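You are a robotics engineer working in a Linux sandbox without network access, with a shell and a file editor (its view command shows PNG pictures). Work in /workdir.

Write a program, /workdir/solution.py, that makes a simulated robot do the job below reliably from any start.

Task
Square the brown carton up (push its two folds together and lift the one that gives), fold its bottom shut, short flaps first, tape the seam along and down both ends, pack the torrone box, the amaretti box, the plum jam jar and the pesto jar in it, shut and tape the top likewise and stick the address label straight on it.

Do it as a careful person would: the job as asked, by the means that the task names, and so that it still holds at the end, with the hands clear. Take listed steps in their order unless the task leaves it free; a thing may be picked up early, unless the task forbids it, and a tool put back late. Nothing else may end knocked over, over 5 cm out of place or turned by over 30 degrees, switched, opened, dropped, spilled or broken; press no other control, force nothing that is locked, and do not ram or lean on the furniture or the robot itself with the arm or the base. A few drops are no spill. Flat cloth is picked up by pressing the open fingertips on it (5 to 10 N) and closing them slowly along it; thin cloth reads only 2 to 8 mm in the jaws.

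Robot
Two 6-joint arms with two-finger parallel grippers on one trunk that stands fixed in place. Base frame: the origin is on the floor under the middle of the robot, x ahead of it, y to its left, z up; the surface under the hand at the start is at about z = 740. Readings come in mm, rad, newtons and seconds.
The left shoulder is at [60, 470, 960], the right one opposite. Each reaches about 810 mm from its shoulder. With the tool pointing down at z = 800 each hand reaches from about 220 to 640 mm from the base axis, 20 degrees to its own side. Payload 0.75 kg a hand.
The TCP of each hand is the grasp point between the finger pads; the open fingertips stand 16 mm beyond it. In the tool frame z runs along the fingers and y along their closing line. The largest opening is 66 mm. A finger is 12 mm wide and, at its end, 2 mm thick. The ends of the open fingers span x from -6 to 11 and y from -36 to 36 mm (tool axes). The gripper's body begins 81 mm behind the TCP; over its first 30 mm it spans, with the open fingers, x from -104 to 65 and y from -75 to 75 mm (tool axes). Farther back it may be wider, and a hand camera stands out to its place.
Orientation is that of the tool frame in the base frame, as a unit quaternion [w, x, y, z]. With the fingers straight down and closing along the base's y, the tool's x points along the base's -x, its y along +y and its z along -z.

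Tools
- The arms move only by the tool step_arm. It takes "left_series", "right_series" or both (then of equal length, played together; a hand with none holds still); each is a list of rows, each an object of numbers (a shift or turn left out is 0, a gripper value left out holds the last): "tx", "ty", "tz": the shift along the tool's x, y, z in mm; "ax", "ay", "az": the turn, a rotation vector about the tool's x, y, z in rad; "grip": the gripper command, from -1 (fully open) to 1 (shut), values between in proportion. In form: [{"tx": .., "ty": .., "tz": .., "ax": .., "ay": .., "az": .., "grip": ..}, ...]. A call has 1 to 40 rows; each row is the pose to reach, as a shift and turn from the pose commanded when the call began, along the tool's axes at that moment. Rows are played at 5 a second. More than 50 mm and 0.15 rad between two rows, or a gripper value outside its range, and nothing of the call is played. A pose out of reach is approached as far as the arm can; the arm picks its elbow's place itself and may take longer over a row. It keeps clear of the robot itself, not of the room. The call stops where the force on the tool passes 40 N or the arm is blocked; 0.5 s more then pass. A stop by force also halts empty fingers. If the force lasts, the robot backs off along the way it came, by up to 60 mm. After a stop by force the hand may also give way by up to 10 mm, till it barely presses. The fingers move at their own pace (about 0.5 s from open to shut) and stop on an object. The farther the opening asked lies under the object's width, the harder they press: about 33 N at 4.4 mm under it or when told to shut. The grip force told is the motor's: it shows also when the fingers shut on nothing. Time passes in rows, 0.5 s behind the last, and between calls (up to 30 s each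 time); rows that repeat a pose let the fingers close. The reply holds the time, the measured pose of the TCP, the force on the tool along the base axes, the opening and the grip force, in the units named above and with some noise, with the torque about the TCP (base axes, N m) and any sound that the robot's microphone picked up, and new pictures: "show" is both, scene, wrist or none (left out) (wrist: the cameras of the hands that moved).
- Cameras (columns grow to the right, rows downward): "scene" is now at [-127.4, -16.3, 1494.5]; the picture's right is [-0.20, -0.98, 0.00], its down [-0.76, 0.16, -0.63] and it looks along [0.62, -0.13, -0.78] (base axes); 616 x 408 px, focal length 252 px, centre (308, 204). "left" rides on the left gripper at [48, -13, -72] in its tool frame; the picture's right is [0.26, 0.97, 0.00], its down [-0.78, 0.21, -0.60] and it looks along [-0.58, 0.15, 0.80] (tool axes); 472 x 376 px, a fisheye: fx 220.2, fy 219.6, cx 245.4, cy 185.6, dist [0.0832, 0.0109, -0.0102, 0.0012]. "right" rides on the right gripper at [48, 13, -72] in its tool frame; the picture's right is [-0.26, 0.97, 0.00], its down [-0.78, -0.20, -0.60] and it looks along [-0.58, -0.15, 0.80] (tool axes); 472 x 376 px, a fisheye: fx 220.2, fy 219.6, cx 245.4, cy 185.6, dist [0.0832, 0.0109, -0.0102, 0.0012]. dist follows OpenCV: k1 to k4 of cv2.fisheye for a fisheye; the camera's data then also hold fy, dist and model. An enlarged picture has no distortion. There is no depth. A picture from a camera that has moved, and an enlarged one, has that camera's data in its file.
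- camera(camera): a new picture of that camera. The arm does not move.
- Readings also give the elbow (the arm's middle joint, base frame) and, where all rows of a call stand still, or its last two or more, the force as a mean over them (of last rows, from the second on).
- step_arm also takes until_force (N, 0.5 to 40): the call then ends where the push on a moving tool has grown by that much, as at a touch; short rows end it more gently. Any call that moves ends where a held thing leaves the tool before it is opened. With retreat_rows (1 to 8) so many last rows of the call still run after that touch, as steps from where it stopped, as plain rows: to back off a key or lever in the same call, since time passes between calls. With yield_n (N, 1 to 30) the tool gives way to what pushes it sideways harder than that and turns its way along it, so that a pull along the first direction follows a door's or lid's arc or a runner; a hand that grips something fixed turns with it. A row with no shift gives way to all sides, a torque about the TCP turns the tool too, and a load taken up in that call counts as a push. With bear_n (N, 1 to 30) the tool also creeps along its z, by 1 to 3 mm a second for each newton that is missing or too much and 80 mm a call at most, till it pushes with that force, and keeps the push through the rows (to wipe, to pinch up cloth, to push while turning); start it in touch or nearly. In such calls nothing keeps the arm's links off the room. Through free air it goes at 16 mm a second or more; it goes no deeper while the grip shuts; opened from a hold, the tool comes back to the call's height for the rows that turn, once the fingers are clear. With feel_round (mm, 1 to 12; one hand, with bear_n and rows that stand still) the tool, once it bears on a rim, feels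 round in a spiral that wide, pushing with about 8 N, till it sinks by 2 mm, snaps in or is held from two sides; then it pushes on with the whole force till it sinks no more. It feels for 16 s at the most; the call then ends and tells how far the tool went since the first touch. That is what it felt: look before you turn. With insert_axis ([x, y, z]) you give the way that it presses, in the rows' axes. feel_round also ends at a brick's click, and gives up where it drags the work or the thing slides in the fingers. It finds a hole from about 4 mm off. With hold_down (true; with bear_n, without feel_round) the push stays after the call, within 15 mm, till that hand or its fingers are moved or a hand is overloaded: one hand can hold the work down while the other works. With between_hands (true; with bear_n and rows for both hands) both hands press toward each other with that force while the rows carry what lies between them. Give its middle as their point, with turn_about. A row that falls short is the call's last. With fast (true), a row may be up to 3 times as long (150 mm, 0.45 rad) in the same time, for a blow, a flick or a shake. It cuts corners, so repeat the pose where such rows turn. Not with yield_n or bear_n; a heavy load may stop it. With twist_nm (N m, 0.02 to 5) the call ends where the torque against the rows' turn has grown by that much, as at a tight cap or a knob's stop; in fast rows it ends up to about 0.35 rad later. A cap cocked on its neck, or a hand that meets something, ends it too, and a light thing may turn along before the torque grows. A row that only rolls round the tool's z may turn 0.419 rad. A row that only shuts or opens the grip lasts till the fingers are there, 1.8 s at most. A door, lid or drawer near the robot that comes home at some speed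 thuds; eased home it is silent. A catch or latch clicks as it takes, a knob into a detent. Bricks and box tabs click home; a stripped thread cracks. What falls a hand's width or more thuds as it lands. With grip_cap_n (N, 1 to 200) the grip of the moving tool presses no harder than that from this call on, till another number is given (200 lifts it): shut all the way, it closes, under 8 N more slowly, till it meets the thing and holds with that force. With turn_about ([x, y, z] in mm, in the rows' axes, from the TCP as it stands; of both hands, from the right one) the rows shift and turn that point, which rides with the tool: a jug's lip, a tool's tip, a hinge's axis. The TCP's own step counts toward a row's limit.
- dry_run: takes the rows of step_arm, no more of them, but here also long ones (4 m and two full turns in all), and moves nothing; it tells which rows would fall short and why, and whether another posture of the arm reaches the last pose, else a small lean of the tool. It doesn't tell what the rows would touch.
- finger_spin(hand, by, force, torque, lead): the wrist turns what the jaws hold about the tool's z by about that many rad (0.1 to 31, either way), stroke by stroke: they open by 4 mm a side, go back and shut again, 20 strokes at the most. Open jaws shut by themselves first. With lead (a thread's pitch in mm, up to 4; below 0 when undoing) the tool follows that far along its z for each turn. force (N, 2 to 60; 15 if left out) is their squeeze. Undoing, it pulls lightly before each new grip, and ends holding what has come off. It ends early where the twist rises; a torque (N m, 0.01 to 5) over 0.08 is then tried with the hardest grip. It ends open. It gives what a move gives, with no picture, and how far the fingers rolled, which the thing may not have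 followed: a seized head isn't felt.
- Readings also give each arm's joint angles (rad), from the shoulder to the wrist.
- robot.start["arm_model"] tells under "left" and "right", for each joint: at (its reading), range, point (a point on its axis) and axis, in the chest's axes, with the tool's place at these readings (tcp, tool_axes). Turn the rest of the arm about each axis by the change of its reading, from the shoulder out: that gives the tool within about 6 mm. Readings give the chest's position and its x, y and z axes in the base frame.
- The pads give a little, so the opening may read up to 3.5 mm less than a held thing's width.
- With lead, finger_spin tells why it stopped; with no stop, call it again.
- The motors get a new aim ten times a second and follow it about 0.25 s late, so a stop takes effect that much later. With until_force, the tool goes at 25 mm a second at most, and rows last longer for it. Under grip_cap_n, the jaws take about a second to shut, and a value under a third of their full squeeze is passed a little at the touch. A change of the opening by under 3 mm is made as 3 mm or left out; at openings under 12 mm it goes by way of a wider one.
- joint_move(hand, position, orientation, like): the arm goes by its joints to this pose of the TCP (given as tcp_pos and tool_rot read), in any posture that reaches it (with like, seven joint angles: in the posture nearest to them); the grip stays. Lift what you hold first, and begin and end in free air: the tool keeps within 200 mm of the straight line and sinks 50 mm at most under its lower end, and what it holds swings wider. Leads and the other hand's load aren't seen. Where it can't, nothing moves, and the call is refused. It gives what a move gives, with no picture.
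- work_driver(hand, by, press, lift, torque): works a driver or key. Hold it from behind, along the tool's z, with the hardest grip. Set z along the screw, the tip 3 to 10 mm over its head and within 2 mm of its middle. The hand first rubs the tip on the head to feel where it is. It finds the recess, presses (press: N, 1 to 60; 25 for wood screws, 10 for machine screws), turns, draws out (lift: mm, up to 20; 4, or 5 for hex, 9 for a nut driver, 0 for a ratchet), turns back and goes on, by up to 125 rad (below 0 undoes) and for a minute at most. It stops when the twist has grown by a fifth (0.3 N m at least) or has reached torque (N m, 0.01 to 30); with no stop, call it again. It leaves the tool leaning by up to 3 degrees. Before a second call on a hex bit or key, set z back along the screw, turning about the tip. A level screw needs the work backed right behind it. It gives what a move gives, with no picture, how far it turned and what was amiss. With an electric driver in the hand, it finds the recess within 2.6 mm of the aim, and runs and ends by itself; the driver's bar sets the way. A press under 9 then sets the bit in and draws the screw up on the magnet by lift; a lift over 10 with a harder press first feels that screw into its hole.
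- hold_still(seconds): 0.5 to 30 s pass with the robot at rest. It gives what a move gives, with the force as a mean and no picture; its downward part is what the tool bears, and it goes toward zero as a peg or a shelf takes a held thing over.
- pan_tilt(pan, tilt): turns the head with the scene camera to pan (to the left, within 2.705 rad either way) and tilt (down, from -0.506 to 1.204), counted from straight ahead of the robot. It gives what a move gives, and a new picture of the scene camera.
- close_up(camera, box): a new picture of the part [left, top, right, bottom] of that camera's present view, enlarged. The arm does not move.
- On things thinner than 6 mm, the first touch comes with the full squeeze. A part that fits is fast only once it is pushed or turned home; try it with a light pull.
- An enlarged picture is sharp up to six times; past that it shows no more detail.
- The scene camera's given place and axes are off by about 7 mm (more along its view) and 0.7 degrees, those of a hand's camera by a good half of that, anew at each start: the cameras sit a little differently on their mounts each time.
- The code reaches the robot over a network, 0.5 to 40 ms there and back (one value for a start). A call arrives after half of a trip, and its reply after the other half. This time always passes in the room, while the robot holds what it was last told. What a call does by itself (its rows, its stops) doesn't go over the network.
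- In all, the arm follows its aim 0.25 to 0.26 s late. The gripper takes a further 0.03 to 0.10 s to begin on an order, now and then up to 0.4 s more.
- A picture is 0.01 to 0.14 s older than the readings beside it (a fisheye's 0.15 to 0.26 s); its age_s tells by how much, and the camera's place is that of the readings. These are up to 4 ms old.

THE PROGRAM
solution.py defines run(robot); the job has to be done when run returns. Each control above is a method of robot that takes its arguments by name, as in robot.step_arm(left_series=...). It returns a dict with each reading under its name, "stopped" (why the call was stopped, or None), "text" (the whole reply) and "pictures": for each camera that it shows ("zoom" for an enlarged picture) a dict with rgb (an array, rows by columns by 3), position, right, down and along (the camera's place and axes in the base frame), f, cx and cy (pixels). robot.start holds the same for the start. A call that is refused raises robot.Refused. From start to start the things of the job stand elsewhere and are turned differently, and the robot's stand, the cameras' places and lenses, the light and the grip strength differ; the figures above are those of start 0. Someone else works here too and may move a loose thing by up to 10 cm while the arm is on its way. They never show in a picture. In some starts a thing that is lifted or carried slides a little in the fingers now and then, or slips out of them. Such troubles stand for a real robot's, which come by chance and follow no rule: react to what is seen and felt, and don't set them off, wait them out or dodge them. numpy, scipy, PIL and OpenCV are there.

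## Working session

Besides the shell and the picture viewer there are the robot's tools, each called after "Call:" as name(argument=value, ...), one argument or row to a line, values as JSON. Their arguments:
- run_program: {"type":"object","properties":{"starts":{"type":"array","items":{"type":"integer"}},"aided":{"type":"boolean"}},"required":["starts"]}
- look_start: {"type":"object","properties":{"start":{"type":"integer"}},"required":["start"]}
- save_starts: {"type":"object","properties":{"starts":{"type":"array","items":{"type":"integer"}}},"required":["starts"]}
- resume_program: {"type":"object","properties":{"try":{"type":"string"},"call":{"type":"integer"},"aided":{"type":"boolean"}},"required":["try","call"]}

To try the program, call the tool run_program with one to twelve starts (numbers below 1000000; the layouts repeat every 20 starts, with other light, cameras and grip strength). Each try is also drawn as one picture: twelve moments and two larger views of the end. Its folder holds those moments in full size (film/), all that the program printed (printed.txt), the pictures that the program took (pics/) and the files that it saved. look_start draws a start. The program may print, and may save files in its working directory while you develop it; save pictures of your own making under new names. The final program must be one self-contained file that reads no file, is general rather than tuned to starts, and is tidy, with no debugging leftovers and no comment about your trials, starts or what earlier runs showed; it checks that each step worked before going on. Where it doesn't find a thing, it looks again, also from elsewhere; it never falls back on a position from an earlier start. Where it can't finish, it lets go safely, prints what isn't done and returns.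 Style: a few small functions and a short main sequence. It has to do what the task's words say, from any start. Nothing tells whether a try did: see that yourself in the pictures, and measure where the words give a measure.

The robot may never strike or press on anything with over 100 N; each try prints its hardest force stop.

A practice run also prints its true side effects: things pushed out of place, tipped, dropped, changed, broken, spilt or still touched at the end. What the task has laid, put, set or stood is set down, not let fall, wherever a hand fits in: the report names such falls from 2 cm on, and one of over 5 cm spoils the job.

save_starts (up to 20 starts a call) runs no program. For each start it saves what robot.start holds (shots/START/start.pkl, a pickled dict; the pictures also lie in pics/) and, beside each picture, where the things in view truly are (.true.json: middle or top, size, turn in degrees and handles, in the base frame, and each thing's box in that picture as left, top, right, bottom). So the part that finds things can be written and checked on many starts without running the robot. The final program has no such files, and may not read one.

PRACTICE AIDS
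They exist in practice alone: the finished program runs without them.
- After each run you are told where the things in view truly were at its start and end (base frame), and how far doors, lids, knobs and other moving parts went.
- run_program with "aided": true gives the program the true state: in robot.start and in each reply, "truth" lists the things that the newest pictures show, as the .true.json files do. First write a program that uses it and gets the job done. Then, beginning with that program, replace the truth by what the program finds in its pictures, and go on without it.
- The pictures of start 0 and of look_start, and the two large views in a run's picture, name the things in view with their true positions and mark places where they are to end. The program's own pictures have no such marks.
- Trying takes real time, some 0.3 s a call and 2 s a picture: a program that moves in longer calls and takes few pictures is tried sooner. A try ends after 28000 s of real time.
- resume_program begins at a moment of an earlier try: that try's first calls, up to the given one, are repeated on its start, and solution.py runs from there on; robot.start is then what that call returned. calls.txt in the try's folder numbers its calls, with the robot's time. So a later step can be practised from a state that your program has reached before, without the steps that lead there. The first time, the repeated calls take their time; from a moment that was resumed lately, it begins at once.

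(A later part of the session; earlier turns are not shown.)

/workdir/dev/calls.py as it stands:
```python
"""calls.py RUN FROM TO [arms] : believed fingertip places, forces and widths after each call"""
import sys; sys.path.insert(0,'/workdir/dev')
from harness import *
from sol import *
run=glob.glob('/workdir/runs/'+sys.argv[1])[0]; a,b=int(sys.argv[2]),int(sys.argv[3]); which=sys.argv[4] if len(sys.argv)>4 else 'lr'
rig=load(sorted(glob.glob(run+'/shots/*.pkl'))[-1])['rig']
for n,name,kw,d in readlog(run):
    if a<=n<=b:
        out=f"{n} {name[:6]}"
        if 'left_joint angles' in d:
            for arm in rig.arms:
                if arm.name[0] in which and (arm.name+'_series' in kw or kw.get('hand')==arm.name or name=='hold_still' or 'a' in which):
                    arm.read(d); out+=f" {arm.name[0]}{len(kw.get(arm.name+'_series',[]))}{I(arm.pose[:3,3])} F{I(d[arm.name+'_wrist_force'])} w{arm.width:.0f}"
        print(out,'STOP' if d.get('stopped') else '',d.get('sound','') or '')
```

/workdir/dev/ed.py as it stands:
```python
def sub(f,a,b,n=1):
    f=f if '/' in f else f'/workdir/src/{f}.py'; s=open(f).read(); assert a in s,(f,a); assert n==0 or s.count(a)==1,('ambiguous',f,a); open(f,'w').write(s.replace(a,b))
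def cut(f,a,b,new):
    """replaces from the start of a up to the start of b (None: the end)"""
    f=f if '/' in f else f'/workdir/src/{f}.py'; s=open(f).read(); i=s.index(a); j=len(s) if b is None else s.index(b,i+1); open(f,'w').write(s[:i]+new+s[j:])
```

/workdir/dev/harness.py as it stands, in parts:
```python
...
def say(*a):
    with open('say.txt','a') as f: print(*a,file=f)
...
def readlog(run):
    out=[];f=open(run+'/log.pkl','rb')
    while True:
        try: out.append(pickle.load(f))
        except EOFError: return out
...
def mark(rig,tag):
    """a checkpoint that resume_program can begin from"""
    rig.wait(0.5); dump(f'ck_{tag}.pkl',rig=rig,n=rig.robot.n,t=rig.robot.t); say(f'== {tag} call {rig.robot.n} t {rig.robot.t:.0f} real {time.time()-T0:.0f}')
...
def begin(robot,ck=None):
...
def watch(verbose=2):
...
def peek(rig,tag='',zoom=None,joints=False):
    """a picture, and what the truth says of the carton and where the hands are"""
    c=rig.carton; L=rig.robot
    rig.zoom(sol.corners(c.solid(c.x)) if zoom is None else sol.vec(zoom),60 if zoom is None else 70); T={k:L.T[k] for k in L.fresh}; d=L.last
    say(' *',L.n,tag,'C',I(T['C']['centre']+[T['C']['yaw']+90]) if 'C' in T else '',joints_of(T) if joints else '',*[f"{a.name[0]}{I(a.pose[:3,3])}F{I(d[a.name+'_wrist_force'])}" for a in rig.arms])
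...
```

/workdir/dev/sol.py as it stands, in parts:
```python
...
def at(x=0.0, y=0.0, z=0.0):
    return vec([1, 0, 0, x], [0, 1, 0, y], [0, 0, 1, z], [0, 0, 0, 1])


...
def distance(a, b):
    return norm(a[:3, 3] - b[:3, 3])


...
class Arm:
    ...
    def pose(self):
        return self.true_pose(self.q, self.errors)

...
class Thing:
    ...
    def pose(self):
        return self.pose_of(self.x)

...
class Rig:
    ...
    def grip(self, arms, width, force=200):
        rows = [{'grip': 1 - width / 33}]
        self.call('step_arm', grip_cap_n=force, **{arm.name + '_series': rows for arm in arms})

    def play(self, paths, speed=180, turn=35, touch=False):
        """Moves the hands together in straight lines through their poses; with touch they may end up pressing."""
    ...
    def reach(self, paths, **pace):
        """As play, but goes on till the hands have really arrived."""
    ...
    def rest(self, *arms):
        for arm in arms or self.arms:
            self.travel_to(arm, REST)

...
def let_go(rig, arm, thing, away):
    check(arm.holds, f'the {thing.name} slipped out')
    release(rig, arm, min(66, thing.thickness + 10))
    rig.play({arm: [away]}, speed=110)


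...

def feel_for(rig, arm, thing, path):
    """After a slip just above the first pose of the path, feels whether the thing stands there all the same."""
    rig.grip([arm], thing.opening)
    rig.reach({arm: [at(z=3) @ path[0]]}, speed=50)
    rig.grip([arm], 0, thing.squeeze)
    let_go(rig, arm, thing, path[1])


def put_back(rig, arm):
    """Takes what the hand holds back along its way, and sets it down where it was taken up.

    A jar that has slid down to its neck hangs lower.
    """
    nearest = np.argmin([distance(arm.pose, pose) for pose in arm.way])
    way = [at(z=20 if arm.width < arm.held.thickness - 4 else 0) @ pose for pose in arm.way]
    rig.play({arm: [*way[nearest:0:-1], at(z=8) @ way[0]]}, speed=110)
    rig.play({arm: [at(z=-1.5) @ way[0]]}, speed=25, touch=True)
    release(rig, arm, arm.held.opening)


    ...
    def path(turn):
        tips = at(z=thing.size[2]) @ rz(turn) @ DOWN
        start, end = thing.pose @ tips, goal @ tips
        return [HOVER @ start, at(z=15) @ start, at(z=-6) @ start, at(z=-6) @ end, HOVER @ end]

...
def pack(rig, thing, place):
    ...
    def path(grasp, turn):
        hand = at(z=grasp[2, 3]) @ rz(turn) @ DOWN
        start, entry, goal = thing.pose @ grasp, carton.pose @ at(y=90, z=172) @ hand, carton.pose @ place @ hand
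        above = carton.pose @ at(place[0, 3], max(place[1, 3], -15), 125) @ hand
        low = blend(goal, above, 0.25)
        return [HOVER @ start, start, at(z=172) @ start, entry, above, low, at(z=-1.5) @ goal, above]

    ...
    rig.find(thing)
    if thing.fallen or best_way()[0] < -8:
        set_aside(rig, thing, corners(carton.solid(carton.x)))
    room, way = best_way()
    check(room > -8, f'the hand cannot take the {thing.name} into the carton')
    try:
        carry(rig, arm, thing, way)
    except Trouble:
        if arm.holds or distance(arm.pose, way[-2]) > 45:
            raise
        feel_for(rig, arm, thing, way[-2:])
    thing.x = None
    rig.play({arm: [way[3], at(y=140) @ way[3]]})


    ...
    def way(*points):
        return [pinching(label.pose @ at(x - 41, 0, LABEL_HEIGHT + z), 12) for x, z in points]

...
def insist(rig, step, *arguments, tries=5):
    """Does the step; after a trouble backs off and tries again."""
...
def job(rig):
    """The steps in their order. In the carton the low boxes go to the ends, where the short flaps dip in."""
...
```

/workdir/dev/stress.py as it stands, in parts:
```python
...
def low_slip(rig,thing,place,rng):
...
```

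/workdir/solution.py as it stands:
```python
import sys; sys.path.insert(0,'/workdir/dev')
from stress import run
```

View /workdir/v/a.png

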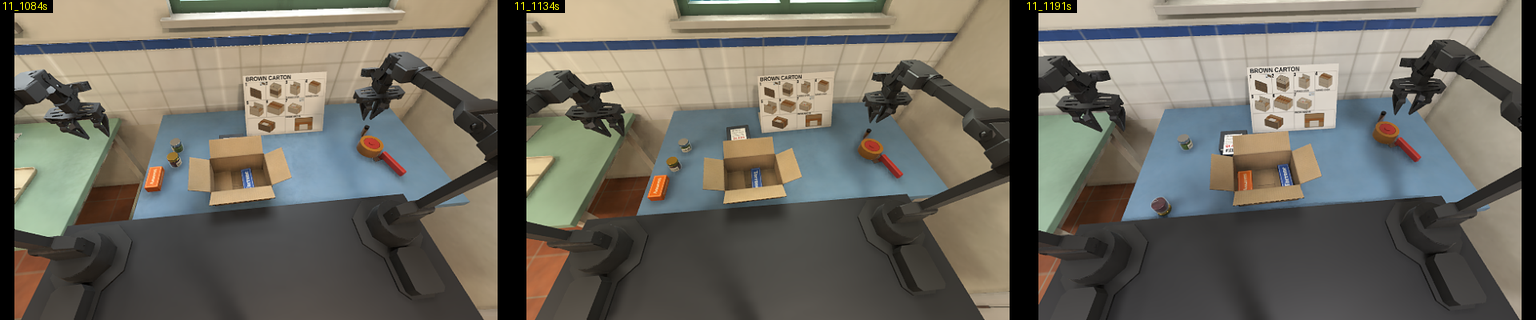

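```bash
cd /workdir; grep -n "plum" runs/107_start204/say.txt | tail -12 | cut -c1-150; python3 dev/calls.py 107_start204 826 838 l; python3 - <<'E'
import sys; sys.path.insert(0,'/workdir/dev')
from harness import *
for n,name,kw,d in readlog('/workdir/runs/107_start204'):
    if n in (834,835): print(n, d['text'][:600])
E
sed -n 1,40p dev/fake.py
```

```text
29:  drop plum jam jar from 78 at [446 446 0 0] call 756
32:   RETRY 795 'the plum jam jar was moved') pack:1967 carry:10 take:1695 check_unmoved:1685
33:  drop plum jam jar from 126 at [383 437 0 0] call 815
826 close_  
827 camera  
828 close_  
829 close_  
830 step_a l1[400 472 1027] F[-0 -1 -3] w66  
831 joint_ l0[268 410 839] F[3 -3 -2] w66  
832 step_a l3[267 410 805] F[-0 0 3] w66  
833 step_a l1[266 411 805] F[0 1 2] w66  
834 step_a l1[267 411 799] F[-2 -1 3] w66  
835 step_a l3[266 411 796] F[-2 1 2] w66  
836 step_a l1[267 411 796] F[-2 1 4] w66  
837 step_a l9[251 395 920] F[1 0 -3] w66  
838 step_a  
834 time: 1145.8
left_tcp_pos: [255.6, 410.0, 813.3]
left_tool_rot: [0.273, -0.381, 0.875, 0.12]
left_wrist_force: [-2.5, -0.7, 3.3]
left_wrist_torque: [0.09, 0.04, 0.0]
left_gripper_width: 66.0
left_finger_force: 0.0
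left_joint angles: [0.88, 0.052, 0.0, 2.71, -0.986, 0.742, 2.566]
left_elbow: [107.9, 412.1, 1256.0]
right_tcp_pos: [397.2, -469.6, 1041.3]
right_tool_rot: [0.021, 0.001, 1.0, 0.001]
right_wrist_force: [5.2, -0.7, 2.3]
right_wrist_torque: [0.04, 0.05, -0.07]
right_gripper_width: 24.0
right_finger_force: 0.0
right_joint angles: [0.0, -0.098, 0.0, 1.747, 0.002, 1.452, 0.002]
right_elbo
835 time: 1146.5
left_tcp_pos: [256.0, 410.1, 811.2]
left_tool_rot: [0.273, -0.38, 0.876, 0.121]
left_wrist_force: [-1.7, 1.2, 2.2]
left_wrist_torque: [0.1, 0.01, 0.04]
left_gripper_width: 66.0
left_finger_force: 0.1
left_joint angles: [0.88, 0.065, 0.0, 2.71, -0.995, 0.737, 2.576]
left_elbow: [109.9, 410.0, 1255.9]
left hand out of reach, approached as far as the arm can: row 1 (row 1: the arm would meet the robot's body; short by 11.0 mm and 0.0 rad)
right_tcp_pos: [397.1, -469.6, 1041.3]
right_tool_rot: [0.021, 0.0, 1.0, 0.001]
right_wrist_force: [4.4, -0.6, 1.0]
right_wrist_torque: [0.01, 0.05
"""python3 dev/fake.py RUN CALL | START : plays solution.py on a purely kinematic robot"""
import sys,os,runpy; sys.path.insert(0,'/workdir/dev')
from motion import *
class Fake:
    class Refused(Exception): pass
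    def __init__(s,start,n,T):
        s.start=start; m=start.get('arm_model') or pickle.load(open(f'/workdir/state/m{n}.pkl','rb')); s.T=T; s.t=0
        s.arm={h:Arm(h,start,m,np.zeros(17)) for h in m if h in('left','right')}; s.n=0; s.pics=pickle.load(open(f'/workdir/shots/{int(n)%20}/start.pkl','rb'))['pictures']
    def reply(s,pics=()):
        r={'time':s.t,'stopped':None,'text':'','truth':s.T,'pictures':{k:dict(s.pics[v]) for k,v in pics}}; s.n+=1
        for h,a in s.arm.items():
            p,R=a.kin.fk(a.q); r.update({h+'_joint angles':list(np.insert(a.q,2,0)),h+'_tcp_pos':list(p),h+'_wrist_force':[0,0,0],h+'_wrist_torque':[0,0,0],h+'_gripper_width':a.width,h+'_finger_force':0})
        return r
    def to(s,h,p,R,q):
        a=s.arm[h]; a.qc,e=a.kin.ik(p,R,q); d=np.clip((a.qc-q)/.004,-1,1); a.q=a.qc-a.bias(a.qc,d*.5)
    def step_arm(s,**k):
        for h,a in s.arm.items():
            rows=k.get(h+'_series')
            if not rows: continue
            assert len(rows)<=40; p0,R0=a.kin.fk(a.qc); last=np.zeros(6); f=3 if k.get('fast') else 1
            for r in rows:
                v=A([r.get(x,0) for x in KEYS]); assert np.linalg.norm((v-last)[:3])<=50*f and np.linalg.norm(lg(rv(v[3:])@rv(last[3:]).T))<=.15*f,('row too long',v-last); last=v
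                s.to(h,p0+R0@v[:3],R0@rv(v[3:]),a.qc)
                if 'grip' in r: a.width=33*(1-r['grip'])
            n=len(rows)
        s.t+=n/5+.5; return s.reply()
    def joint_move(s,hand,position,orientation,like): s.to(hand,A(position),q2R(orientation),A(like)[SIX]); s.t+=2.5; return s.reply()
    def hold_still(s,seconds): s.t+=seconds; return s.reply()
    def pan_tilt(s,**k): return s.reply([('scene','scene')])
    def camera(s,camera): return s.reply([(camera,camera)])
    def close_up(s,camera,box): return s.reply([('zoom','scene')])
if len(sys.argv)>2:
    run='/workdir/runs/'+sys.argv[1]; n=run.split('start')[-1].split('_')[0]; L=[l for l in readlog(run) if l[2]]; tot=len(open(run+'/calls.txt').read().strip().split('\n')); k=int(sys.argv[2])-tot+len(L)-1; start=L[k][2]
    T={t['name']:t for l in L[:k+3] for t in l[2].get('truth',[])}
else: n=sys.argv[1]; start=pickle.load(open(f'/workdir/shots/{int(n)%20}/start.pkl','rb')); T={}
for f in glob.glob(f'/workdir/shots/{int(n)%20}/pics/*.true.json'):
    j=json.load(open(f))
    for t in (j if isinstance(j,list) else j.get('things',[])): T.setdefault(t['name'],t)
d=f'/tmp/fake_start{n}'; os.system(f'rm -rf {d}; mkdir -p {d}'); os.chdir(d); os.environ['FAKE']='1'
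F=Fake(start,n,list(T.values())); runpy.run_path('/workdir/solution.py')['run'](F); print('fake ok',F.n,'calls %.0f s'%F.t)
```

```bash
cd /workdir; cat src/p9*.py
```

```text
# ------------------------------------------------------------------------------------------------ tape and label

UPRIGHT_GUN = axes((0, 0, -1), (0, -1, 0), (-1, 0, 0))
DROOP, HANG = 44, 68
LABEL_PLACE = at(40)


def lid_of(carton):
    """The middle of the shut carton's upper face."""
    return carton.middle(carton.x) @ at(z=LONG_WALL + CARD / 2)


def gun_in_hand(droop):
    return inv(rx(180)) @ ry(droop) @ inv(HANDLE)


def rolled(lid, y, z, lean):
    """The gun with its roller at this point over the seam, and its handle leaning ahead."""
    return lid @ at(0, y, z) @ rx(-lean) @ UPRIGHT_GUN


def tape_stroke(lid):
    """The gun's poses, leg by leg. The roller hops over the carton's edges, on which it would catch."""
    end = LENGTH / 2 + CARD
    legs = {'come': [(-end - 70, 30, -55), (-end - 35, -46, -62)],
            'up': [(-end + 3, -48, -62), (-end + 3, -28, -70), (-end + 3, -4, -70)],
            'onto': [(-end - 16, -2, -68), (-end - 12, 22, -45), (-end + 11, 26, -3)],
            'half': [(-end + 11, 3, -3), (-15, 3, 0)],
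            'along': [(-15, 3, 0), (end - 13, 3, 5)],
            'over': [(end - 6, 24, 25), (end + 18, 20, 50), (end + 22, -6, 66)],
            'down': [(end - 3, -6, 66), (end - 3, -52, 66)],
            'cut': [(end + 2, -52, 40)],
            'leave': [(end + 45, -45, 40), (end + 45, 50, 30)],
            'back': [(end - 30, 60, 10), (-end - 70, 60, -20)]}
    return {name: [rolled(lid, *point) for point in leg] for name, leg in legs.items()}


def holding_flaps(lid, z):
    return lid @ at(0, 80, z) @ rx(-38) @ rz(-90) @ DOWN


def holding_side(lid, z):
    return lid @ at(60, 65, z) @ ry(38) @ rx(-34) @ DOWN


def gun_rise(gun, first, last):
    """The way of the hand while the gun tips over its nose: upright till the gun droops enough, then tipping too."""
    nose, grip = at(10, 0, -29), inv(gun.in_hand)
    point, droop = at(*grip[:3, 3]), np.degrees(np.arcsin(gun.in_hand[2, 0]))
    return [gun.frame(gun.x) @ at(-4 * max(0, angle - droop)) @ nose @ ry(angle) @ inv(nose)
            @ point @ ry(max(0, droop - angle)) @ inv(point) @ grip for angle in span(first, last, 8)]


def gun_swing(gun, yaw):
    """The way of the hand that turns the hanging gun round, from its yaw on the table to that at the carton."""
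    grip = inv(gun.in_hand)
    return [at(z=25) @ gun_rise(gun, HANG, HANG)[0]] + [
        at(445, -560, TABLE + 225) @ rz(gun.x[2] + share * (yaw + 180 - gun.x[2])) @ ry(HANG + 12 * share)
        @ at(*-grip[:3, 3]) @ grip for share in span(0.2, 1, 0.2)]


def load_gun(rig, in_hand):
    rig.gun.in_hand, rig.right.mass = in_hand, rig.gun.mass
    rig.right.load = surface_points(Gun.red_parts(in_hand) + Gun.dull_parts(in_hand), 55)


def gun_pickup(rig, x):
    """The way of the hand that takes the gun up from this place and turns it round."""
    gun = Gun()
    gun.x, gun.in_hand = x, gun_in_hand(DROOP)
    rise = gun_rise(gun, 0, HANG)
    return [HOVER @ rise[0], *rise, *gun_swing(gun, yaw_of(rig.taping_place))]


def take_gun(rig, onward):
    """Tips the gun up in a loose grip, then grips hard and lifts it hanging, so that its weight cannot turn it."""
    arm, gun = rig.right, rig.gun
    rig.find(gun)
    gun.in_hand = gun_in_hand(DROOP)
    take(rig, arm, gun, gun_pickup(rig, gun.x) + onward()[arm])
    rig.grip([arm], 0, 9)
    rig.play({arm: gun_rise(gun, 8, DROOP)}, speed=60, touch=True)
    rig.grip([arm], 0)
    rig.play({arm: gun_rise(gun, DROOP, HANG)}, speed=60, turn=20, touch=True)
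    load_gun(rig, gun.in_hand)
    rig.play({arm: gun_swing(gun, rig.carton.x[2]) + onward()[arm][:1]}, speed=110, turn=30)


def measure_gun(rig):
    """Finds how the gun sits in the hand."""
    arm, gun = rig.right, rig.gun

    def nudged(in_hand, x):
        return in_hand @ HANDLE @ at(*x[:3]) @ turned(*x[3:]) @ inv(HANDLE)

    def fitted(in_hand):
        for _ in range(2):
            hidden_by = arm.parts()[:-3] + Gun.dull_parts(arm.pose @ in_hand)
            x, share = fit(lambda x: Gun.red_parts(arm.pose @ nudged(in_hand, x)), np.zeros(6), vec(4, 1, 4, 1, 5, 2),
                           pictures, gun.style, hidden_by, (10, 6, 3, 2))
            in_hand = nudged(in_hand, x)
        return share, in_hand

    check(arm.holds, 'the tape gun slipped out')
    pictures = [rig.hand_view(arm), rig.zoom(corners(Gun.red_parts(arm.pose @ gun.in_hand)), 40)]
    share, in_hand = max(map(fitted, [gun.in_hand, *map(gun_in_hand, span(26, 62, 9))]), key=lambda option: option[0])
    check(share > 0.45, 'the tape gun is not as it should be in the hand')
    load_gun(rig, in_hand)


def clear_gun(rig):
    """Takes the gun from anywhere at the carton up and back to its right end."""
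    arm, in_hand, lid = rig.right, rig.gun.in_hand, lid_of(rig.carton)
    drawn = arm.pose @ in_hand @ at(-35)
    y = apply(inv(lid) @ drawn, (0, 0, 0))[1]
    way = [drawn, rolled(lid, np.clip(y, -190, 165), 50, np.clip(y / 5, -30, 30)), *tape_stroke(lid)['back'][-1:]]
    rig.play({arm: [pose @ inv(in_hand) for pose in way]}, speed=90)


def lay_gun_down(rig):
    arm, gun = rig.right, rig.gun
    swing = gun_swing(gun, rig.carton.x[2])
    nearest = np.argmin([norm(difference(arm.pose, pose)[1]) for pose in swing])
    rig.play({arm: swing[nearest::-1]}, speed=110, turn=30)
    rig.play({arm: gun_rise(gun, HANG, 0) + [at(z=-2) @ gun_rise(gun, 0, 0)[0]]}, speed=50, turn=20, touch=True)
    release(rig, arm, gun.opening)
    rig.play({arm: [HOVER @ arm.aim]}, speed=110)
    rig.rest(arm)


def tape_contrast(rig, picture, lid):
    """How much the middle differs in colour from the sides, down both ends and along the lid; 0 where it is hidden."""
    ends = [lid @ rz(turn) @ at(y=LENGTH / 2 + CARD) @ rx(-90) for turn in (0, 180)]
    stations = [end @ at(y=depth) for end in ends for depth in (16, 38)] + [lid @ at(y=y) for y in span(-100, 100, 25)]
    patch = grid((-15, -11, -7, 7, 11, 15, -50, -43, -36, 36, 43, 50), span(-6, 6, 3), [1])
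    points = np.concatenate([apply(station, patch) for station in stations])
    colours = np.log(picture.colours(points[None])[0] + 6)
    colours[first_hit(picture.eye, points, rig.left.parts() + rig.right.parts()) < 1] = np.nan
    middle, sides = colours.reshape(len(stations), 2, -1, 3).mean(2).swapaxes(0, 1)
    facing = [apply(inv(station), picture.eye)[2] > 20 for station in stations]
    return np.nan_to_num(np.abs(middle - sides).max(1)) * facing


def check_tape(rig):
    """Looks from the head and from the right hand whether the seam is shut, and taped along and down both ends.

    At the rim of a patch of glare, tape and card look alike; so one plain spot on the lid does not count.
    """
    carton, arm = rig.carton, rig.right
    rig.find(carton)
    lid, picture = lid_of(carton), rig.zoom(corners(carton.solid(carton.x)), 30)
    brightness = picture.colours(apply(lid, grid(span(-70, 70, 2), span(-80, 80, 10), [0]))[None]).sum(-1)
    check(np.mean(brightness < 0.4 * np.median(brightness)) < 0.025, 'the flaps have sprung open')
    contrast = tape_contrast(rig, picture, lid)
    rig.travel({arm: [lid @ at(-30, -205, 60) @ rz(-20) @ rx(54) @ SIDEWAYS]})
    plain = np.maximum(contrast, tape_contrast(rig, rig.hand_view(arm), lid)) < 0.035
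    rig.rest(arm)
    check(plain[:4].sum() + plain[4:].sum() // 2 < carton.strips, 'a stretch of the tape is missing')


def tape_seam(rig):
    """Runs the gun up the right end, along the seam and down the left end, while the left hand holds the carton."""
    carton, left, right = rig.carton, rig.left, rig.right

    def stroke(*legs):
        poses = tape_stroke(lid_of(carton))
        return {right: [pose @ inv(rig.gun.in_hand) for leg in legs or poses for pose in poses[leg]]}

    def roll(inward, lag, *legs):
        """Presses on till the roller lags so far behind its aim, wherever the card turns out to be, and rolls."""
        way, inward = stroke(*legs)[right], lid[:3, :3] @ inward
        rig.play({right: way[:1]}, speed=30, turn=20, touch=True)
        missing = lag - inward @ ((right.aim - right.pose) @ rig.gun.in_hand)[:3, 3]
        deeper = at(*inward * np.clip(missing, 0, 10))
        rig.play({right: [deeper @ way[0]]}, speed=30, touch=True)
        rig.play({right: [deeper @ pose for pose in way[1:]]}, speed=30, turn=20, touch=True)

    insist(rig, park_gun)
    carton.loose = [NEAR, FAR]
    shift_carton(rig, rig.taping_place)
    take_gun(rig, stroke)
    measure_gun(rig)
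    rig.grip([left], 66)
    rig.travel({left: [holding_flaps(lid_of(carton), z) for z in (95, -16)]})
    check(rig.find(carton) < 15, 'the carton was moved')
    rig.reach({left: [holding_flaps(lid_of(carton), 70)]})
    rig.play({left: [holding_flaps(lid_of(carton), -16)]}, speed=50, touch=True)
    carton.x[4:] = 90
    rig.find(carton)
    check(min(carton.x[4:]) > 82, 'the flaps are not shut')
    lid = lid_of(carton)
    rig.reach(stroke('come'))
    roll((0, 1, 0), 17, 'up')
    rig.reach(stroke('onto'), speed=50, turn=25)
    measure_gun(rig)
    roll((0, 0, -1), 14, 'half')
    rig.play({left: [holding_flaps(lid, 35)]})
    rig.grip([left], 0)
    rig.reach({left: [holding_side(lid, 25)]})
    rig.play({left: [holding_side(lid, -36)]}, speed=50, touch=True)
    roll((0, 0, -1), 14, 'along')
    rig.reach(stroke('over'), speed=50, turn=25)
    measure_gun(rig)
    rig.play({left: [lid @ at(y=12) @ inv(lid) @ left.aim]}, speed=50, touch=True)
    roll((0, -1, 0), 17, 'down', 'cut')
    rig.play(stroke('leave'), speed=90)
    rig.play({left: [holding_side(lid, 25), at(40, 120, 90) @ holding_side(lid, 25)]})
    rig.rest(left)
    rig.play(stroke('back'), speed=110)
    measure_gun(rig)
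    lay_gun_down(rig)
    carton.strips += 1
    check_tape(rig)


def pinching(pose, pitch):
    """A hand that points along the pose's x axis, this much downward, with one finger above the other."""
    return pose @ ry(pitch) @ axes((0, -1, 0), (0, 0, -1), (1, 0, 0))


def take_label(rig):
    arm, label = rig.left, rig.label

    def way(*points):
        return [pinching(label.pose @ at(x - 41, 0, LABEL_HEIGHT + z), 12) for x, z in points]

    rig.find(label)
    before = label.pose
    rig.grip([arm], 24)
    rig.travel({arm: way((-32, 110), (-30, 0), (0, 0), (0, 25), (-30, 160))})
    check(rig.look_near(label, label.x, arm) and near_enough(label.pose, before, 15, 10), 'the label was moved')
    rig.reach({arm: way((-30, 0))})
    rig.reach({arm: way((0, 0))}, speed=50)
    rig.grip([arm], 0)
    arm.held, arm.way = label, way((0, 0), (0, 25), (-30, 160))
    rig.play({arm: arm.way[1:]}, speed=60)


def on_feeder(rig):
    points = surface_points(rig.label.visible(rig.label.x), 6)
    return is_white(rig.zoom(points, 40).colours(points[None])).mean() > 0.3


def on_label(carton, y, z):
    """An open hand that presses on the label's place with both fingertips."""
    return lid_of(carton) @ LABEL_PLACE @ at(0, y, z) @ rx(15) @ SIDEWAYS


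def stick_label(rig):
    """Lays the label on a long flap from its free end on, and holds that end down while the fingers let go."""
    carton, left, right = rig.carton, rig.left, rig.right

    def laying(*points):
        return [pinching(lid_of(carton) @ LABEL_PLACE @ at(0, y, z) @ rz(-90), pitch) for y, z, pitch in points]

    shift_carton(rig, rig.taping_place, 30)
    take_label(rig)
    rig.grip([right], 36)
    rig.travel({left: laying((25, 110, 20), (41, 5, 28), (120, 80, 28)),
                right: [on_label(carton, -150, 110), on_label(carton, -45, -6)]})
    check(not on_feeder(rig), 'the label stayed on its feeder')
    rig.find(carton)
    rig.reach({left: laying((25, 75, 20))})
    rig.reach({left: laying((30, 45, 24))}, speed=30)
    rig.reach({left: laying((41, 6, 28))}, speed=30)
    rig.reach({right: [on_label(carton, -40, 20)]})
    rig.play({right: [on_label(carton, -40, -10)]}, speed=40, touch=True)
    release(rig, left, rig.label.opening)
    rig.play({left: laying((41, 9, 28), (85, 12, 28))}, speed=30)
    rig.play({left: laying((160, 80, 28))})
    rig.play({right: [on_label(carton, -40, 30), on_label(carton, -100, 120)]})


def press_label(rig):
    carton, arm = rig.carton, rig.right
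    rig.rest()
    shift_carton(rig, rig.taping_place, 30)
    rig.grip([arm], 36)
    rig.travel({arm: [on_label(carton, y, z) for y, z in ((-100, 110), (-45, -6), (48, -6))]})
    check(rig.find(carton) < 15, 'the carton was moved')
    for y in span(-40, 48, 22):
        rig.play({arm: [on_label(carton, y, 12), on_label(carton, y, -7), on_label(carton, y, 12)]},
                 speed=50, touch=True)
    rig.play({arm: [on_label(carton, 48, 40), on_label(carton, -100, 120)]})
    rig.rest(arm)
    check_label(rig)


def check_label(rig):
    def label(x):
        return [block(lid_of(rig.carton) @ LABEL_PLACE @ at(*x[:2]) @ rz(x[2]), (-38, 38), (-57, 57), (0, 0.2))]

    rig.find(rig.carton)
    x = np.zeros(3)
    x, share = fit(label, x, Thing.spread, [rig.zoom(corners(label(x)), 50)], Style(is_white, is_lit_card), [])
    check(share > 0.3 and abs(x[2]) < 6, 'the label does not lie straight on the carton')


def put_gun_back(rig):
    gun, home = rig.gun, rig.gun_home
    if gaps(surface_points(gun.solid(home)), rig.carton.solid(rig.carton.x)).min() < 40:
        shift_carton(rig, rig.packing_place)
    rig.find(gun)
    if not near_enough(gun.pose, gun.pose_of(home), 20, 10):
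        move_to(rig, rig.right, gun, (home + (0, 0, turn, 0) for turn in (0, 8, -8)))
    check(near_enough(gun.pose, gun.pose_of(home), 25, 15), 'the tape gun is not back in its place')
    rig.rest()


# ---------------------------------------------------------------------------------------------------------- the job

def empty_hand(rig, arm):
    if arm.holds and arm.held is rig.gun and arm.mass:
        if gaps(apply(arm.pose, arm.load), rig.carton.solid(rig.carton.x)).min() < 70:
            clear_gun(rig)
        lay_gun_down(rig)
    elif arm.holds:
        if arm.held is rig.label:
            rig.travel({arm: arm.way[::-1]})
        put_back(rig, arm)
    else:
        if arm.held:
            arm.held.dropped = True
        if arm.held is rig.gun:
            rig.gun.put(arm.pose)
        release(rig, arm, min(66, arm.width + 8))


def back_off(rig):
    """Sets down what the hands still hold, and takes them clear of the work."""
    for arm in rig.arms:
        with suppress(Trouble):
            empty_hand(rig, arm)
            ways = ([at(z=height) @ arm.pose @ at(z=-back) for height in (0, up)]
                    for up, back in ((90, 40), (40, 40), (0, 30), (30, 0)))
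            rig.play({arm: next((way for way in ways if arm.follow(way, arm.q) is not None), [arm.pose])}, speed=90)
    for arm in rig.arms:
        with suppress(Trouble):
            if not arm.held:
                rig.rest(arm)


def insist(rig, step, *arguments, tries=5):
    """Does the step; after a trouble backs off and tries again."""
    for left in reversed(range(tries)):
        try:
            check(not any(arm.held for arm in rig.arms), 'a hand cannot set down what it holds')
            return step(rig, *arguments)
        except Trouble:
            back_off(rig)
            if not left:
                raise


def job(rig):
    """The steps in their order. In the carton the low boxes go to the ends, where the short flaps dip in."""
    torrone, amaretti, plum, pesto = rig.goods
    return [('calibrate the arms and cameras', survey),
            ('find the things', find_things),
            ('make room to work', make_room),
            ('slide the flat carton clear', slide_flat),
            ('square the carton up', square_up),
            ('stand it on its head', stand_on_head),
            ('fold the short bottom flaps', fold_short_flaps),
            ('fold the long bottom flaps', fold_long_flaps),
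            ('tape the bottom', tape_seam),
            ('turn the carton upright', turn_upright),
            ('spread the long top flaps', spread_long_flaps),
            ('spread the short top flaps', spread_short_flaps),
            ('pack the torrone box', pack, torrone, at(0, -46, 7)),
            ('push it to the right end', push_to_end, rig.right, torrone),
            ('pack the amaretti box', pack, amaretti, at(0, 46, 7)),
            ('push it to the left end', push_to_end, rig.left, amaretti),
            ('pack the plum jam jar', pack, plum, at(38, -3, 3.5)),
            ('pack the pesto jar', pack, pesto, at(-38, -3, 3.5)),
            ('fold the short top flaps', fold_short_flaps),
            ('fold the long top flaps', fold_long_flaps),
            ('tape the top', tape_seam),
            ('stick the label on', stick_label),
            ('press it down', press_label),
            ('put the tape gun back', put_gun_back)]


def run(robot):
    rig = Rig(robot)
    steps = job(rig)
    for done, (_, step, *arguments) in enumerate(steps):
        try:
            insist(rig, step, *arguments)
        except Trouble as trouble:
            print(f'Stopped, as {trouble}. Not done: ' + '; '.join(name for name, *_ in steps[done:]) + '.')
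            return
    print('The carton is packed, taped and labelled.')
```

```bash
cd /workdir; cat kin.sh; grep -ln "gripper_width" dev/*.py; cat go.sh build.sh brief.sh
```

```text
#!/bin/bash
cd /workdir; ./build.sh; cd dev; (python3 kin.py 1 2 3 6 9 > /tmp/s1 2>&1 & python3 kin.py 11 12 16 18 19 > /tmp/s2 2>&1; wait); cat /tmp/s1 /tmp/s2 | cut -c1-400
dev/arrive.py
dev/fake.py
dev/kin.py
dev/labelf.py
dev/motion.py
dev/sol.py
#!/bin/bash
# go.sh 'args of drive' : builds and sets the dev wrapper
cd /workdir; ./build.sh; printf "import sys; sys.path.insert(0,'/workdir/dev')\nfrom harness import *\ndef run(robot): drive(robot,$1)\n" > solution.py
#!/bin/bash
cd /workdir; cat src/p*.py > dev/sol.py; python3 -m py_compile dev/sol.py
#!/bin/bash
# brief.sh [run] : only troubles and the last step reached
cd /workdir/runs; N=${1:-$(ls | sort | tail -1 | cut -c1-3)}; for d in ${N}_*; do echo "# $d $(grep '^==' $d/say.txt | tail -1)"; grep -v '^==' $d/say.txt | grep "${2:-RETRY\|FAIL\|!!}" | cut -c1-${3:-170}; done
```

```bash
cd /workdir; cat dev/kin.py; cat dev/ed.py
```

```text
"""python3 dev/kin.py LAYOUT.. : plays the job on a purely kinematic robot, and tells clearances and failures"""
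from world import *
LINE=open('/workdir/dev/sol.py').read().split('def viewpoints')[0].count('\n')
class Fake:
    class Refused(Exception): pass
    joint=0
    def __init__(s,n):
        s.start=pickle.load(open(f'/workdir/shots/{n}/start.pkl','rb')); s.arm={h:Arm(h,s.start) for h in('left','right')}; s.t=0; s.n=0; s.near={}
    def reply(s):
        r={'stopped':None,'time':s.t}; s.n+=1
        for h,a in s.arm.items(): r.update({h+'_joint angles':np.insert(a.q,2,0),h+'_gripper_width':a.width})
        return r
    def watch(s,h):
        rig=s.rig; a=getattr(rig,h); a.q=s.arm[h].q; a.width=s.arm[h].width; P,t=a.body(a.q); o=rig.other(a); o.q=s.arm[o.name].q
        if not s.joint: s.near[h[0]+':bend']=min(s.near.get(h[0]+':bend',(1e9,0)),(abs(a.q[4])*50,next((f.lineno for f in traceback.extract_stack()[::-1] if f.filename.endswith('sol.py') and f.lineno>LINE),0)))
        for name,parts in [('trunk',TRUNK),('table',[TABLE_TOP]),('arm',o.parts())]+[(th.name[:6],th.solid(th.x)) for th in rig.things() if th is not rig.carton]:
            k=h[0]+':'+name; s.near[k]=min(s.near.get(k,(1e9,0)),((gaps(P,parts)-t).min(),next((f.lineno for f in traceback.extract_stack()[::-1] if f.filename.endswith('sol.py') and f.lineno>LINE),0)))
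    def step_arm(s,**k):
        R={h:k[h+'_series'] for h in s.arm if h+'_series' in k}; n=len(next(iter(R.values()))); assert n<=40 and all(len(r)==n for r in R.values())
        base={h:s.arm[h].tcp(s.arm[h].command) for h in R}; last={h:np.zeros(6) for h in R}
        for i in range(n):
            for h in R:
                a=s.arm[h]; r=R[h][i]; a.mass,a.load=getattr(s.rig,h).mass,getattr(s.rig,h).load; l=last[h]
                v=last[h]=vec(*[r.get(x,0) for x in('tx','ty','tz','ax','ay','az')]); assert norm((v-l)[:3])<=50 and norm(difference(turned(*np.degrees(v[3:])),turned(*np.degrees(l[3:])))[1])<=8.59,('row too long',v-l)
                if 'grip' in r: a.width=33*(1-r['grip']); a.width=s.grab(h) if a.width<1 else a.width; continue
                q=a.joints_for(base[h]@at(*v[:3])@turned(*np.degrees(v[3:]))@TIP,a.command); assert q is not None,'out of reach'
                a.command=q; a.q=np.clip(a.q,q-a.lead(q,1),q-a.lead(q,-1))
            if i%3==0 or i==n-1: [s.watch(h) for h in R]
        s.t+=n/5+.7; return s.reply()
    def grab(s,h):
        p=s.arm[h].pose[:3,3]
        for th in (s.rig.gun,*s.rig.goods):
            if th.x is not None and gaps(p[None],th.solid(th.x))[0]<0: return th.thickness-1
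        return 0
    def joint_move(s,hand,position,orientation,like):
        a=s.arm[hand]; a.command=vec(*like)[JOINTS]; a.q=a.command-a.lead(a.command,0); s.t+=2.5; s.joint=1; s.watch(hand); s.joint=0; return s.reply()
    def hold_still(s,seconds): s.t+=seconds; return s.reply()
def fake_find(s,t):
    if t is s.carton and t.stance=='lying': t.x[3]=33 if t.x[3]<12 else 33.5 if t.x[3]==33 else 88
    return 0
Rig.find=fake_find; Rig.look_near=lambda *a:True; sol.measure_gun=lambda rig:0
Rig.find=fake_find
for name in ('check_label','on_feeder'): setattr(sol,name,lambda *a:0)
sol.tilt_in_hands=lambda *a:float(os.environ.get('TILT',0))
sol.tape_contrast=lambda *a:1
class P: colours=lambda s,p:p*0+1
Rig.zoom=Rig.hand_view=lambda *a:P()
def lenient(ok,what):
    if not any(w in what for w in('give','do not hold')): check(ok,what)
sol.check=lenient
for n in map(int,sys.argv[1:]):
    F=Fake(n); rig=F.rig=world(n,F); rig.gun_home=rig.gun.x; choose_places(rig); rig.rest(); t0=time.time(); out=[]
    for k,(name,step,*a) in enumerate(job(rig)[2:],2):
        F.near={}; t=F.t
        try: step(rig,*a)
        except (Trouble,AssertionError) as e: out.append(f'FAIL {k} {name}: {e} @'+' '.join(f'{f.name}:{f.lineno}' for f in traceback.extract_tb(e.__traceback__)[1:-1])); break
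        own=a[0].name[:6] if a and isinstance(a[0],Thing) else 'tape g' if 'tape' in name else 'label' if 'label' in name else ''
        low=' '.join(f'{c}={v:.0f}@{l}' for c,(v,l) in F.near.items() if (v<-10 and 'tape' not in name if 'table' in c else v<8) and c[2:]!=own)
        if low and k>1: out.append(f'[{k} {low}]')
        if k==5 and 'V' in os.environ: out.append(str([th.x[:3].round().astype(int).tolist() for th in (rig.gun,*rig.goods)]).replace(' ',''))
    print(n,f'sim {F.t:.0f}s {F.n} calls cpu {time.time()-t0:.0f}s',' '.join(out),flush=True)
def sub(f,a,b,n=1):
    f=f if '/' in f else f'/workdir/src/{f}.py'; s=open(f).read(); assert a in s,(f,a); assert n==0 or s.count(a)==1,('ambiguous',f,a); open(f,'w').write(s.replace(a,b))
def cut(f,a,b,new):
    """replaces from the start of a up to the start of b (None: the end)"""
    f=f if '/' in f else f'/workdir/src/{f}.py'; s=open(f).read(); i=s.index(a); j=len(s) if b is None else s.index(b,i+1); open(f,'w').write(s[:i]+new+s[j:])
```

```bash
cd /workdir/dev; python3 - <<'E'
from ed import *
sub('/workdir/dev/kin.py',"h+'_gripper_width':a.width})","h+'_gripper_width':a.width,h+'_finger_force':0})")
cut('p8','def feel_for','def put_back','''def feel_for(rig, arm, thing, goal, away):
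    """After a slip over the goal, feels for the thing straight below the hand, and slides it into place."""
    rig.grip([arm], thing.opening)
    rig.reach({arm: [at(z=goal[2, 3] + 3 - arm.pose[2, 3]) @ arm.pose]}, speed=50)
    rig.grip([arm], 0, thing.squeeze)
    rig.play({arm: [goal]}, speed=25, touch=True)
    let_go(rig, arm, thing, away)


''')
sub('p8','''        if arm.holds or distance(arm.pose, way[-2]) > 45:
            raise
        feel_for(rig, arm, thing, way[-2:])''','''        if arm.holds or norm((arm.pose - way[-2])[:2, 3]) > 40:
            raise
        feel_for(rig, arm, thing, *way[-2:])''')
E
cd ..; ./kin.sh
```

```text
Traceback (most recent call last):
  File "/workdir/dev/kin.py", line 55, in <module>
    try: step(rig,*a)
         ~~~~^^^^^^^^
  File "/workdir/dev/sol.py", line 2201, in tape_seam
    check_tape(rig)
    ~~~~~~~~~~^^^^^
  File "/workdir/dev/sol.py", line 2146, in check_tape
    check(plain[:4].sum() + plain[4:].sum() // 2 < carton.strips, 'a stretch of the tape is missing')
          ~~~~~^^^^
IndexError: invalid index to scalar variable.
Traceback (most recent call last):
  File "/workdir/dev/kin.py", line 55, in <module>
    try: step(rig,*a)
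         ~~~~^^^^^^^^
  File "/workdir/dev/sol.py", line 2201, in tape_seam
    check_tape(rig)
    ~~~~~~~~~~^^^^^
  File "/workdir/dev/sol.py", line 2146, in check_tape
    check(plain[:4].sum() + plain[4:].sum() // 2 < carton.strips, 'a stretch of the tape is missing')
          ~~~~~^^^^
IndexError: invalid index to scalar variable.
```

```bash
cd /workdir; sed -i 's/sol.tape_contrast=lambda \*a:1/sol.tape_contrast=lambda *a:np.ones(13)/' dev/kin.py; ./kin.sh; ls runs/107_start208/ck_11.pkl; sed -n 1,200p dev/harness.py | grep -n "def \|ck" | head -40
```

```text
1 sim 1043s 479 calls cpu 37s [2 r:tape g=-0@1698 l:label=4@1720 l:torron=-1@1698 l:plum j=-0@1698 l:pesto =-0@1698] [21 l:bend=8@2257]
2 sim 1077s 498 calls cpu 42s [2 r:tape g=-5@1706 l:trunk=5@1697 l:label=7@1721 l:torron=-1@1698 l:amaret=-6@1808 l:plum j=-0@1698 l:pesto =-0@1698] [8 l:label=4@1562] [10 l:trunk=5@1616] [20 l:label=4@1562]
3 sim 1067s 495 calls cpu 28s [2 r:tape g=-0@1698 l:torron=-1@1698 l:amaret=-6@1808 l:plum j=-0@1698 l:pesto =-0@1698] [10 l:trunk=5@1616]
6 sim 1064s 493 calls cpu 32s [2 r:tape g=-0@1698 l:torron=-1@1698 l:amaret=-1@1698 l:plum j=-0@1698 l:pesto =-0@1698] [10 l:trunk=5@1616]
9 sim 1065s 493 calls cpu 28s [2 r:tape g=-0@1698 l:torron=-1@1698 l:amaret=-6@1808 l:plum j=-0@1698 l:pesto =-0@1698] [10 l:trunk=5@1616]
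11 sim 1072s 495 calls cpu 47s [2 r:tape g=-0@1698 l:trunk=8@1697 l:label=-1@1721 l:torron=-1@1698 l:amaret=-1@1698 l:plum j=-0@1698 l:pesto =-0@1698] [8 l:label=4@1562] [9 l:label=4@1325] [10 l:trunk=5@1616] [20 l:label=-1@2188] [21 l:trunk=0@2220]
12 sim 1054s 488 calls cpu 35s [2 r:tape g=-0@1698 l:bend=3@1706 l:label=3@1697 l:torron=-1@1698 l:amaret=-1@1698 l:plum j=-0@1698 l:pesto =-0@1698]
16 sim 1056s 489 calls cpu 27s [2 r:tape g=-0@1698 l:torron=-1@1698 l:amaret=-1@1698 l:plum j=-0@1698 l:pesto =-0@1698] [10 l:trunk=5@1616]
18 sim 1074s 496 calls cpu 38s [2 r:tape g=-0@1698 l:label=1@1808 l:torron=-1@1698 l:amaret=-6@1808 l:plum j=-0@1698 l:pesto =-0@1698]
19 sim 1065s 493 calls cpu 27s [2 r:tape g=-0@1698 l:label=-3@1697 l:torron=-1@1698 l:amaret=-6@1808 l:plum j=-0@1698 l:pesto =-0@1698] [3 l:label=4@1354] [8 l:label=4@1562] [9 l:label=4@1565] [10 l:trunk=5@1616] [20 l:label=4@2192]
runs/107_start208/ck_11.pkl
1:"""dev wrapper round sol.py: logs calls, pictures and checkpoints; can begin at a checkpoint"""
2:import sys,os,pickle,shutil,traceback,time,glob,numpy as np,cv2
6:def say(*a):
9:    def __init__(s,robot,n=0):
11:    def put(s,name,kw,r):
20:        pickle.dump((s.n,name,kw,d),s.f); s.f.flush()
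21:    def __getattr__(s,name):
22:        def call(**kw):
27:def readlog(run):
30:        try: out.append(pickle.load(f))
32:class Pack(pickle.Pickler):
33:    def persistent_id(s,o): return 'robot' if isinstance(o,Log) else None
34:    def reducer_override(s,o):
38:def repic(data,pose,balance): p=sol.Picture(data,np.eye(4),balance); p.pose=pose; return p
39:class Unpack(pickle.Unpickler):
40:    def find_class(s,m,n):
43:    def persistent_load(s,k): return s.robot
44:def load(f,robot=None):
45:    u=Unpack(open(f,'rb')); u.robot=robot; d=u.load(); rig=d['rig']
46:    class R: start=pickle.load(open('/workdir/shots/0/start.pkl','rb'))
62:def dump(f,**d): Pack(open(f,'wb')).dump(d)
63:def wrap(owner,name,after=None,before=None):
65:    def g(*a,**k):
71:def mark(rig,tag):
72:    """a checkpoint that resume_program can begin from"""
73:    rig.wait(0.5); dump(f'ck_{tag}.pkl',rig=rig,n=rig.robot.n,t=rig.robot.t); say(f'== {tag} call {rig.robot.n} t {rig.robot.t:.0f} real {time.time()-T0:.0f}')
75:def begin(robot,ck=None):
77:    if ck:
79:        c=[load(f,L) for r in ck[0].split() for f in glob.glob(f"/workdir/runs/{r}*/ck_{ck[1]}.pkl")]
83:    def keep(p,rig,camera,data,fix):
88:def shot(f):
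90:def overlay(pic,parts,col=(255,0,0),im=None,k=1,hidden=()):
94:def true_of(th,T):
108:def gun_state(t):
114:def joints_of(T):
115:    ab=lambda n:''.join({'back':'k','bottom':'B'}.get(w,w[0]) for w in n.split()[1:-1])
117:def I(x): return '['+' '.join(f'{v:.0f}' for v in x)+']'
118:def watch(verbose=2):
120:    def after(ok,rig,th,x,pic):
130:    f0=sol.check_tape
```

```bash
cd /workdir; sed -n 72,87p dev/harness.py; sed -n 136,175p dev/harness.py
```

```text
    """a checkpoint that resume_program can begin from"""
    rig.wait(0.5); dump(f'ck_{tag}.pkl',rig=rig,n=rig.robot.n,t=rig.robot.t); say(f'== {tag} call {rig.robot.n} t {rig.robot.t:.0f} real {time.time()-T0:.0f}')
CON=[]; LAST=[0]; T0=time.time(); TAPING=(-204,34)
def begin(robot,ck=None):
    shutil.copy('/workdir/dev/sol.py','sol_used.py'); os.makedirs('shots',exist_ok=True); L=Log(robot)
    if ck:
        q=sol.vec(*robot.start['right_joint angles'],*robot.start['left_joint angles']).reshape(2,7)[:,sol.JOINTS]
        c=[load(f,L) for r in ck[0].split() for f in glob.glob(f"/workdir/runs/{r}*/ck_{ck[1]}.pkl")]
        d=min(c,key=lambda d:sol.norm(q-[d['rig'].right.q,d['rig'].left.q])+abs(d.get('t',robot.start['time'])-robot.start['time'])*1e-3); rig=d['rig']; L.n=d['n']
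        if hasattr(rig,'taping_place'): rig.taping_place=sol.spot(rig.taping_place[0,3],*TAPING)
    else: rig=sol.Rig(L)
    def keep(p,rig,camera,data,fix):
        p.data['n']=L.n; d=dict(data); d['rgb']=cv2.imencode('.png',data['rgb'])[1]; hv=rig.head_view; rig.head_view=None
        dump(f'shots/{L.n:04d}.pkl',rig=rig,camera=camera,data=d,pose=p.pose,balance=p.balance,T={k:L.T[k] for k in L.fresh}); rig.head_view=hv
    if 'FAKE' not in os.environ: wrap(sol.Rig,'picture',keep)
    return rig
def drive(robot,first=0,last=99,ck=None,retry=False,verbose=2,setup=None,tag=None,at_shot=None):
    """runs the steps first..last of the job, from the checkpoint after step first-1 of run ck"""
    ck=ck and (ck,str(first-1 if tag is None else tag)); rig=begin_shot(robot,ck[0],*at_shot,ck) if at_shot else begin(robot,ck); watch(verbose); setup and setup(rig)
    for k,(name,step,*a) in list(enumerate(sol.job(rig)))[first:last+1]:
        try: sol.insist(rig,step,*a) if retry else step(rig,*a)
        except Exception as e:
            say(f'FAIL {k} {repr(e)[:90]} call {rig.robot.n} @'+' '.join(f'{f.name}:{f.lineno}' for f in traceback.extract_tb(e.__traceback__)[1:])); rig.overview(); break
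        if k in(8,15,17,20,22): peek(rig,f'after {k}',joints=True)
        mark(rig,str(k))
    return rig
def peek(rig,tag='',zoom=None,joints=False):
    """a picture, and what the truth says of the carton and where the hands are"""
    c=rig.carton; L=rig.robot
    rig.zoom(sol.corners(c.solid(c.x)) if zoom is None else sol.vec(zoom),60 if zoom is None else 70); T={k:L.T[k] for k in L.fresh}; d=L.last
    say(' *',L.n,tag,'C',I(T['C']['centre']+[T['C']['yaw']+90]) if 'C' in T else '',joints_of(T) if joints else '',*[f"{a.name[0]}{I(a.pose[:3,3])}F{I(d[a.name+'_wrist_force'])}" for a in rig.arms])
def gun_truth(g,pose):
    """the gun's true frame from the truth's two points; the turn about their line is taken from the pose"""
    from sol import vec,unit,axes,at,inv
    def fr(a,b): a=unit(a); b=unit(b-a*(a@b)); return axes(a,b,np.cross(a,b))
    c,h=vec(*g['centre']),vec(*g['handles'][0]); F=fr(c-h,pose[:3,1])@inv(fr(vec(93.4,17,0),vec(0,1,0))); F[:3,3]=c; return F@at(142,-51,0)
def begin_shot(robot,run,n_shot,n,ck):
    """begins with the rig as it was at a picture of a run; ck=(run,step) gives the head's view"""
    rig=begin(robot,ck); new=load(glob.glob(f'/workdir/runs/{run}*/shots/{n_shot:04d}.pkl')[0],rig.robot)['rig']; new.head_view=rig.head_view; new.robot=rig.robot; new.robot.n=n; return new
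def gunlook(rig,lid,tag='',wide=90):
    """where the roller is, truly and as read, in the lid's frame"""
    from sol import vec,inv,corners,apply,at,HANDLE,difference
    L=rig.robot; arm=rig.right; F=arm.pose@rig.gun.in_hand; rig.zoom(np.r_[apply(F,[(0,0,0),(-200,50,0)]),apply(lid,[(0,-118,-40),(0,118,-40)])],wide*.5); T={k:L.T[k] for k in L.fresh}
    G=at(*np.r_[getattr(rig,'gauge',vec(-4,-1))[:2],0]); d=lambda F:(lambda M:I([*M[:3,3],np.degrees(np.arcsin(-M[1,0])),np.degrees(np.arcsin(M[0,0]))]))(inv(lid)@F)
    t=T.get('red tape gun'); c=T.get('C'); ct=true_of(rig.carton,T) if c else None
    say(f' g{L.n} {tag} read',d(F),'true',d(G@gun_truth(t,F)) if t else '-','C',I(np.r_[apply(inv(lid)@G,[*ct[:2],0])[:2],ct[2]-sol.yaw_of(lid),c['centre'][2]]) if c else '-','F',I(inv(lid)[:3,:3]@L.last['right_wrist_force']),f'w{arm.width:.1f}',' '.join(w for w in joints_of(T).split() if w[0] in 'kf' and len(w)>3),[n for n in T if 'tape' in n and 'gun' not in n] or '')
def resync(rig):
    """after begin_shot: takes the arms as they are at the resumed call"""
    for a in rig.arms: a.read(rig.robot.start); a.command=a.q+a.lead(a.q,0); a.note_free()
    rig.rest()
```

```bash
cd /workdir; cat > dev/slips.py <<'E'
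"""packing with slips over the place"""
import sys; sys.path.insert(0,'/workdir/dev')
from stress import *
def run(robot):
    rig=begin(robot,('107_start208','11')); watch(0); rng=np.random.default_rng(1)
    for k,(name,step,*a) in list(enumerate(sol.job(rig)))[12:18]:
        try:
            if step is pack: low_slip(rig,*a,rng)
            else: sol.insist(rig,step,*a,tries=2)
        except Exception as e:
            say(f'FAIL {k} {repr(e)[:90]} call {rig.robot.n} @'+' '.join(f'{f.name}:{f.lineno}' for f in traceback.extract_tb(e.__traceback__)[1:])); break
        mark(rig,str(k))
    rig.rest(); peek(rig,'packed')
E
./build.sh; printf "import sys; sys.path.insert(0,'/workdir/dev')\nfrom slips import run\n" > solution.py
```

```text
(no output)
```

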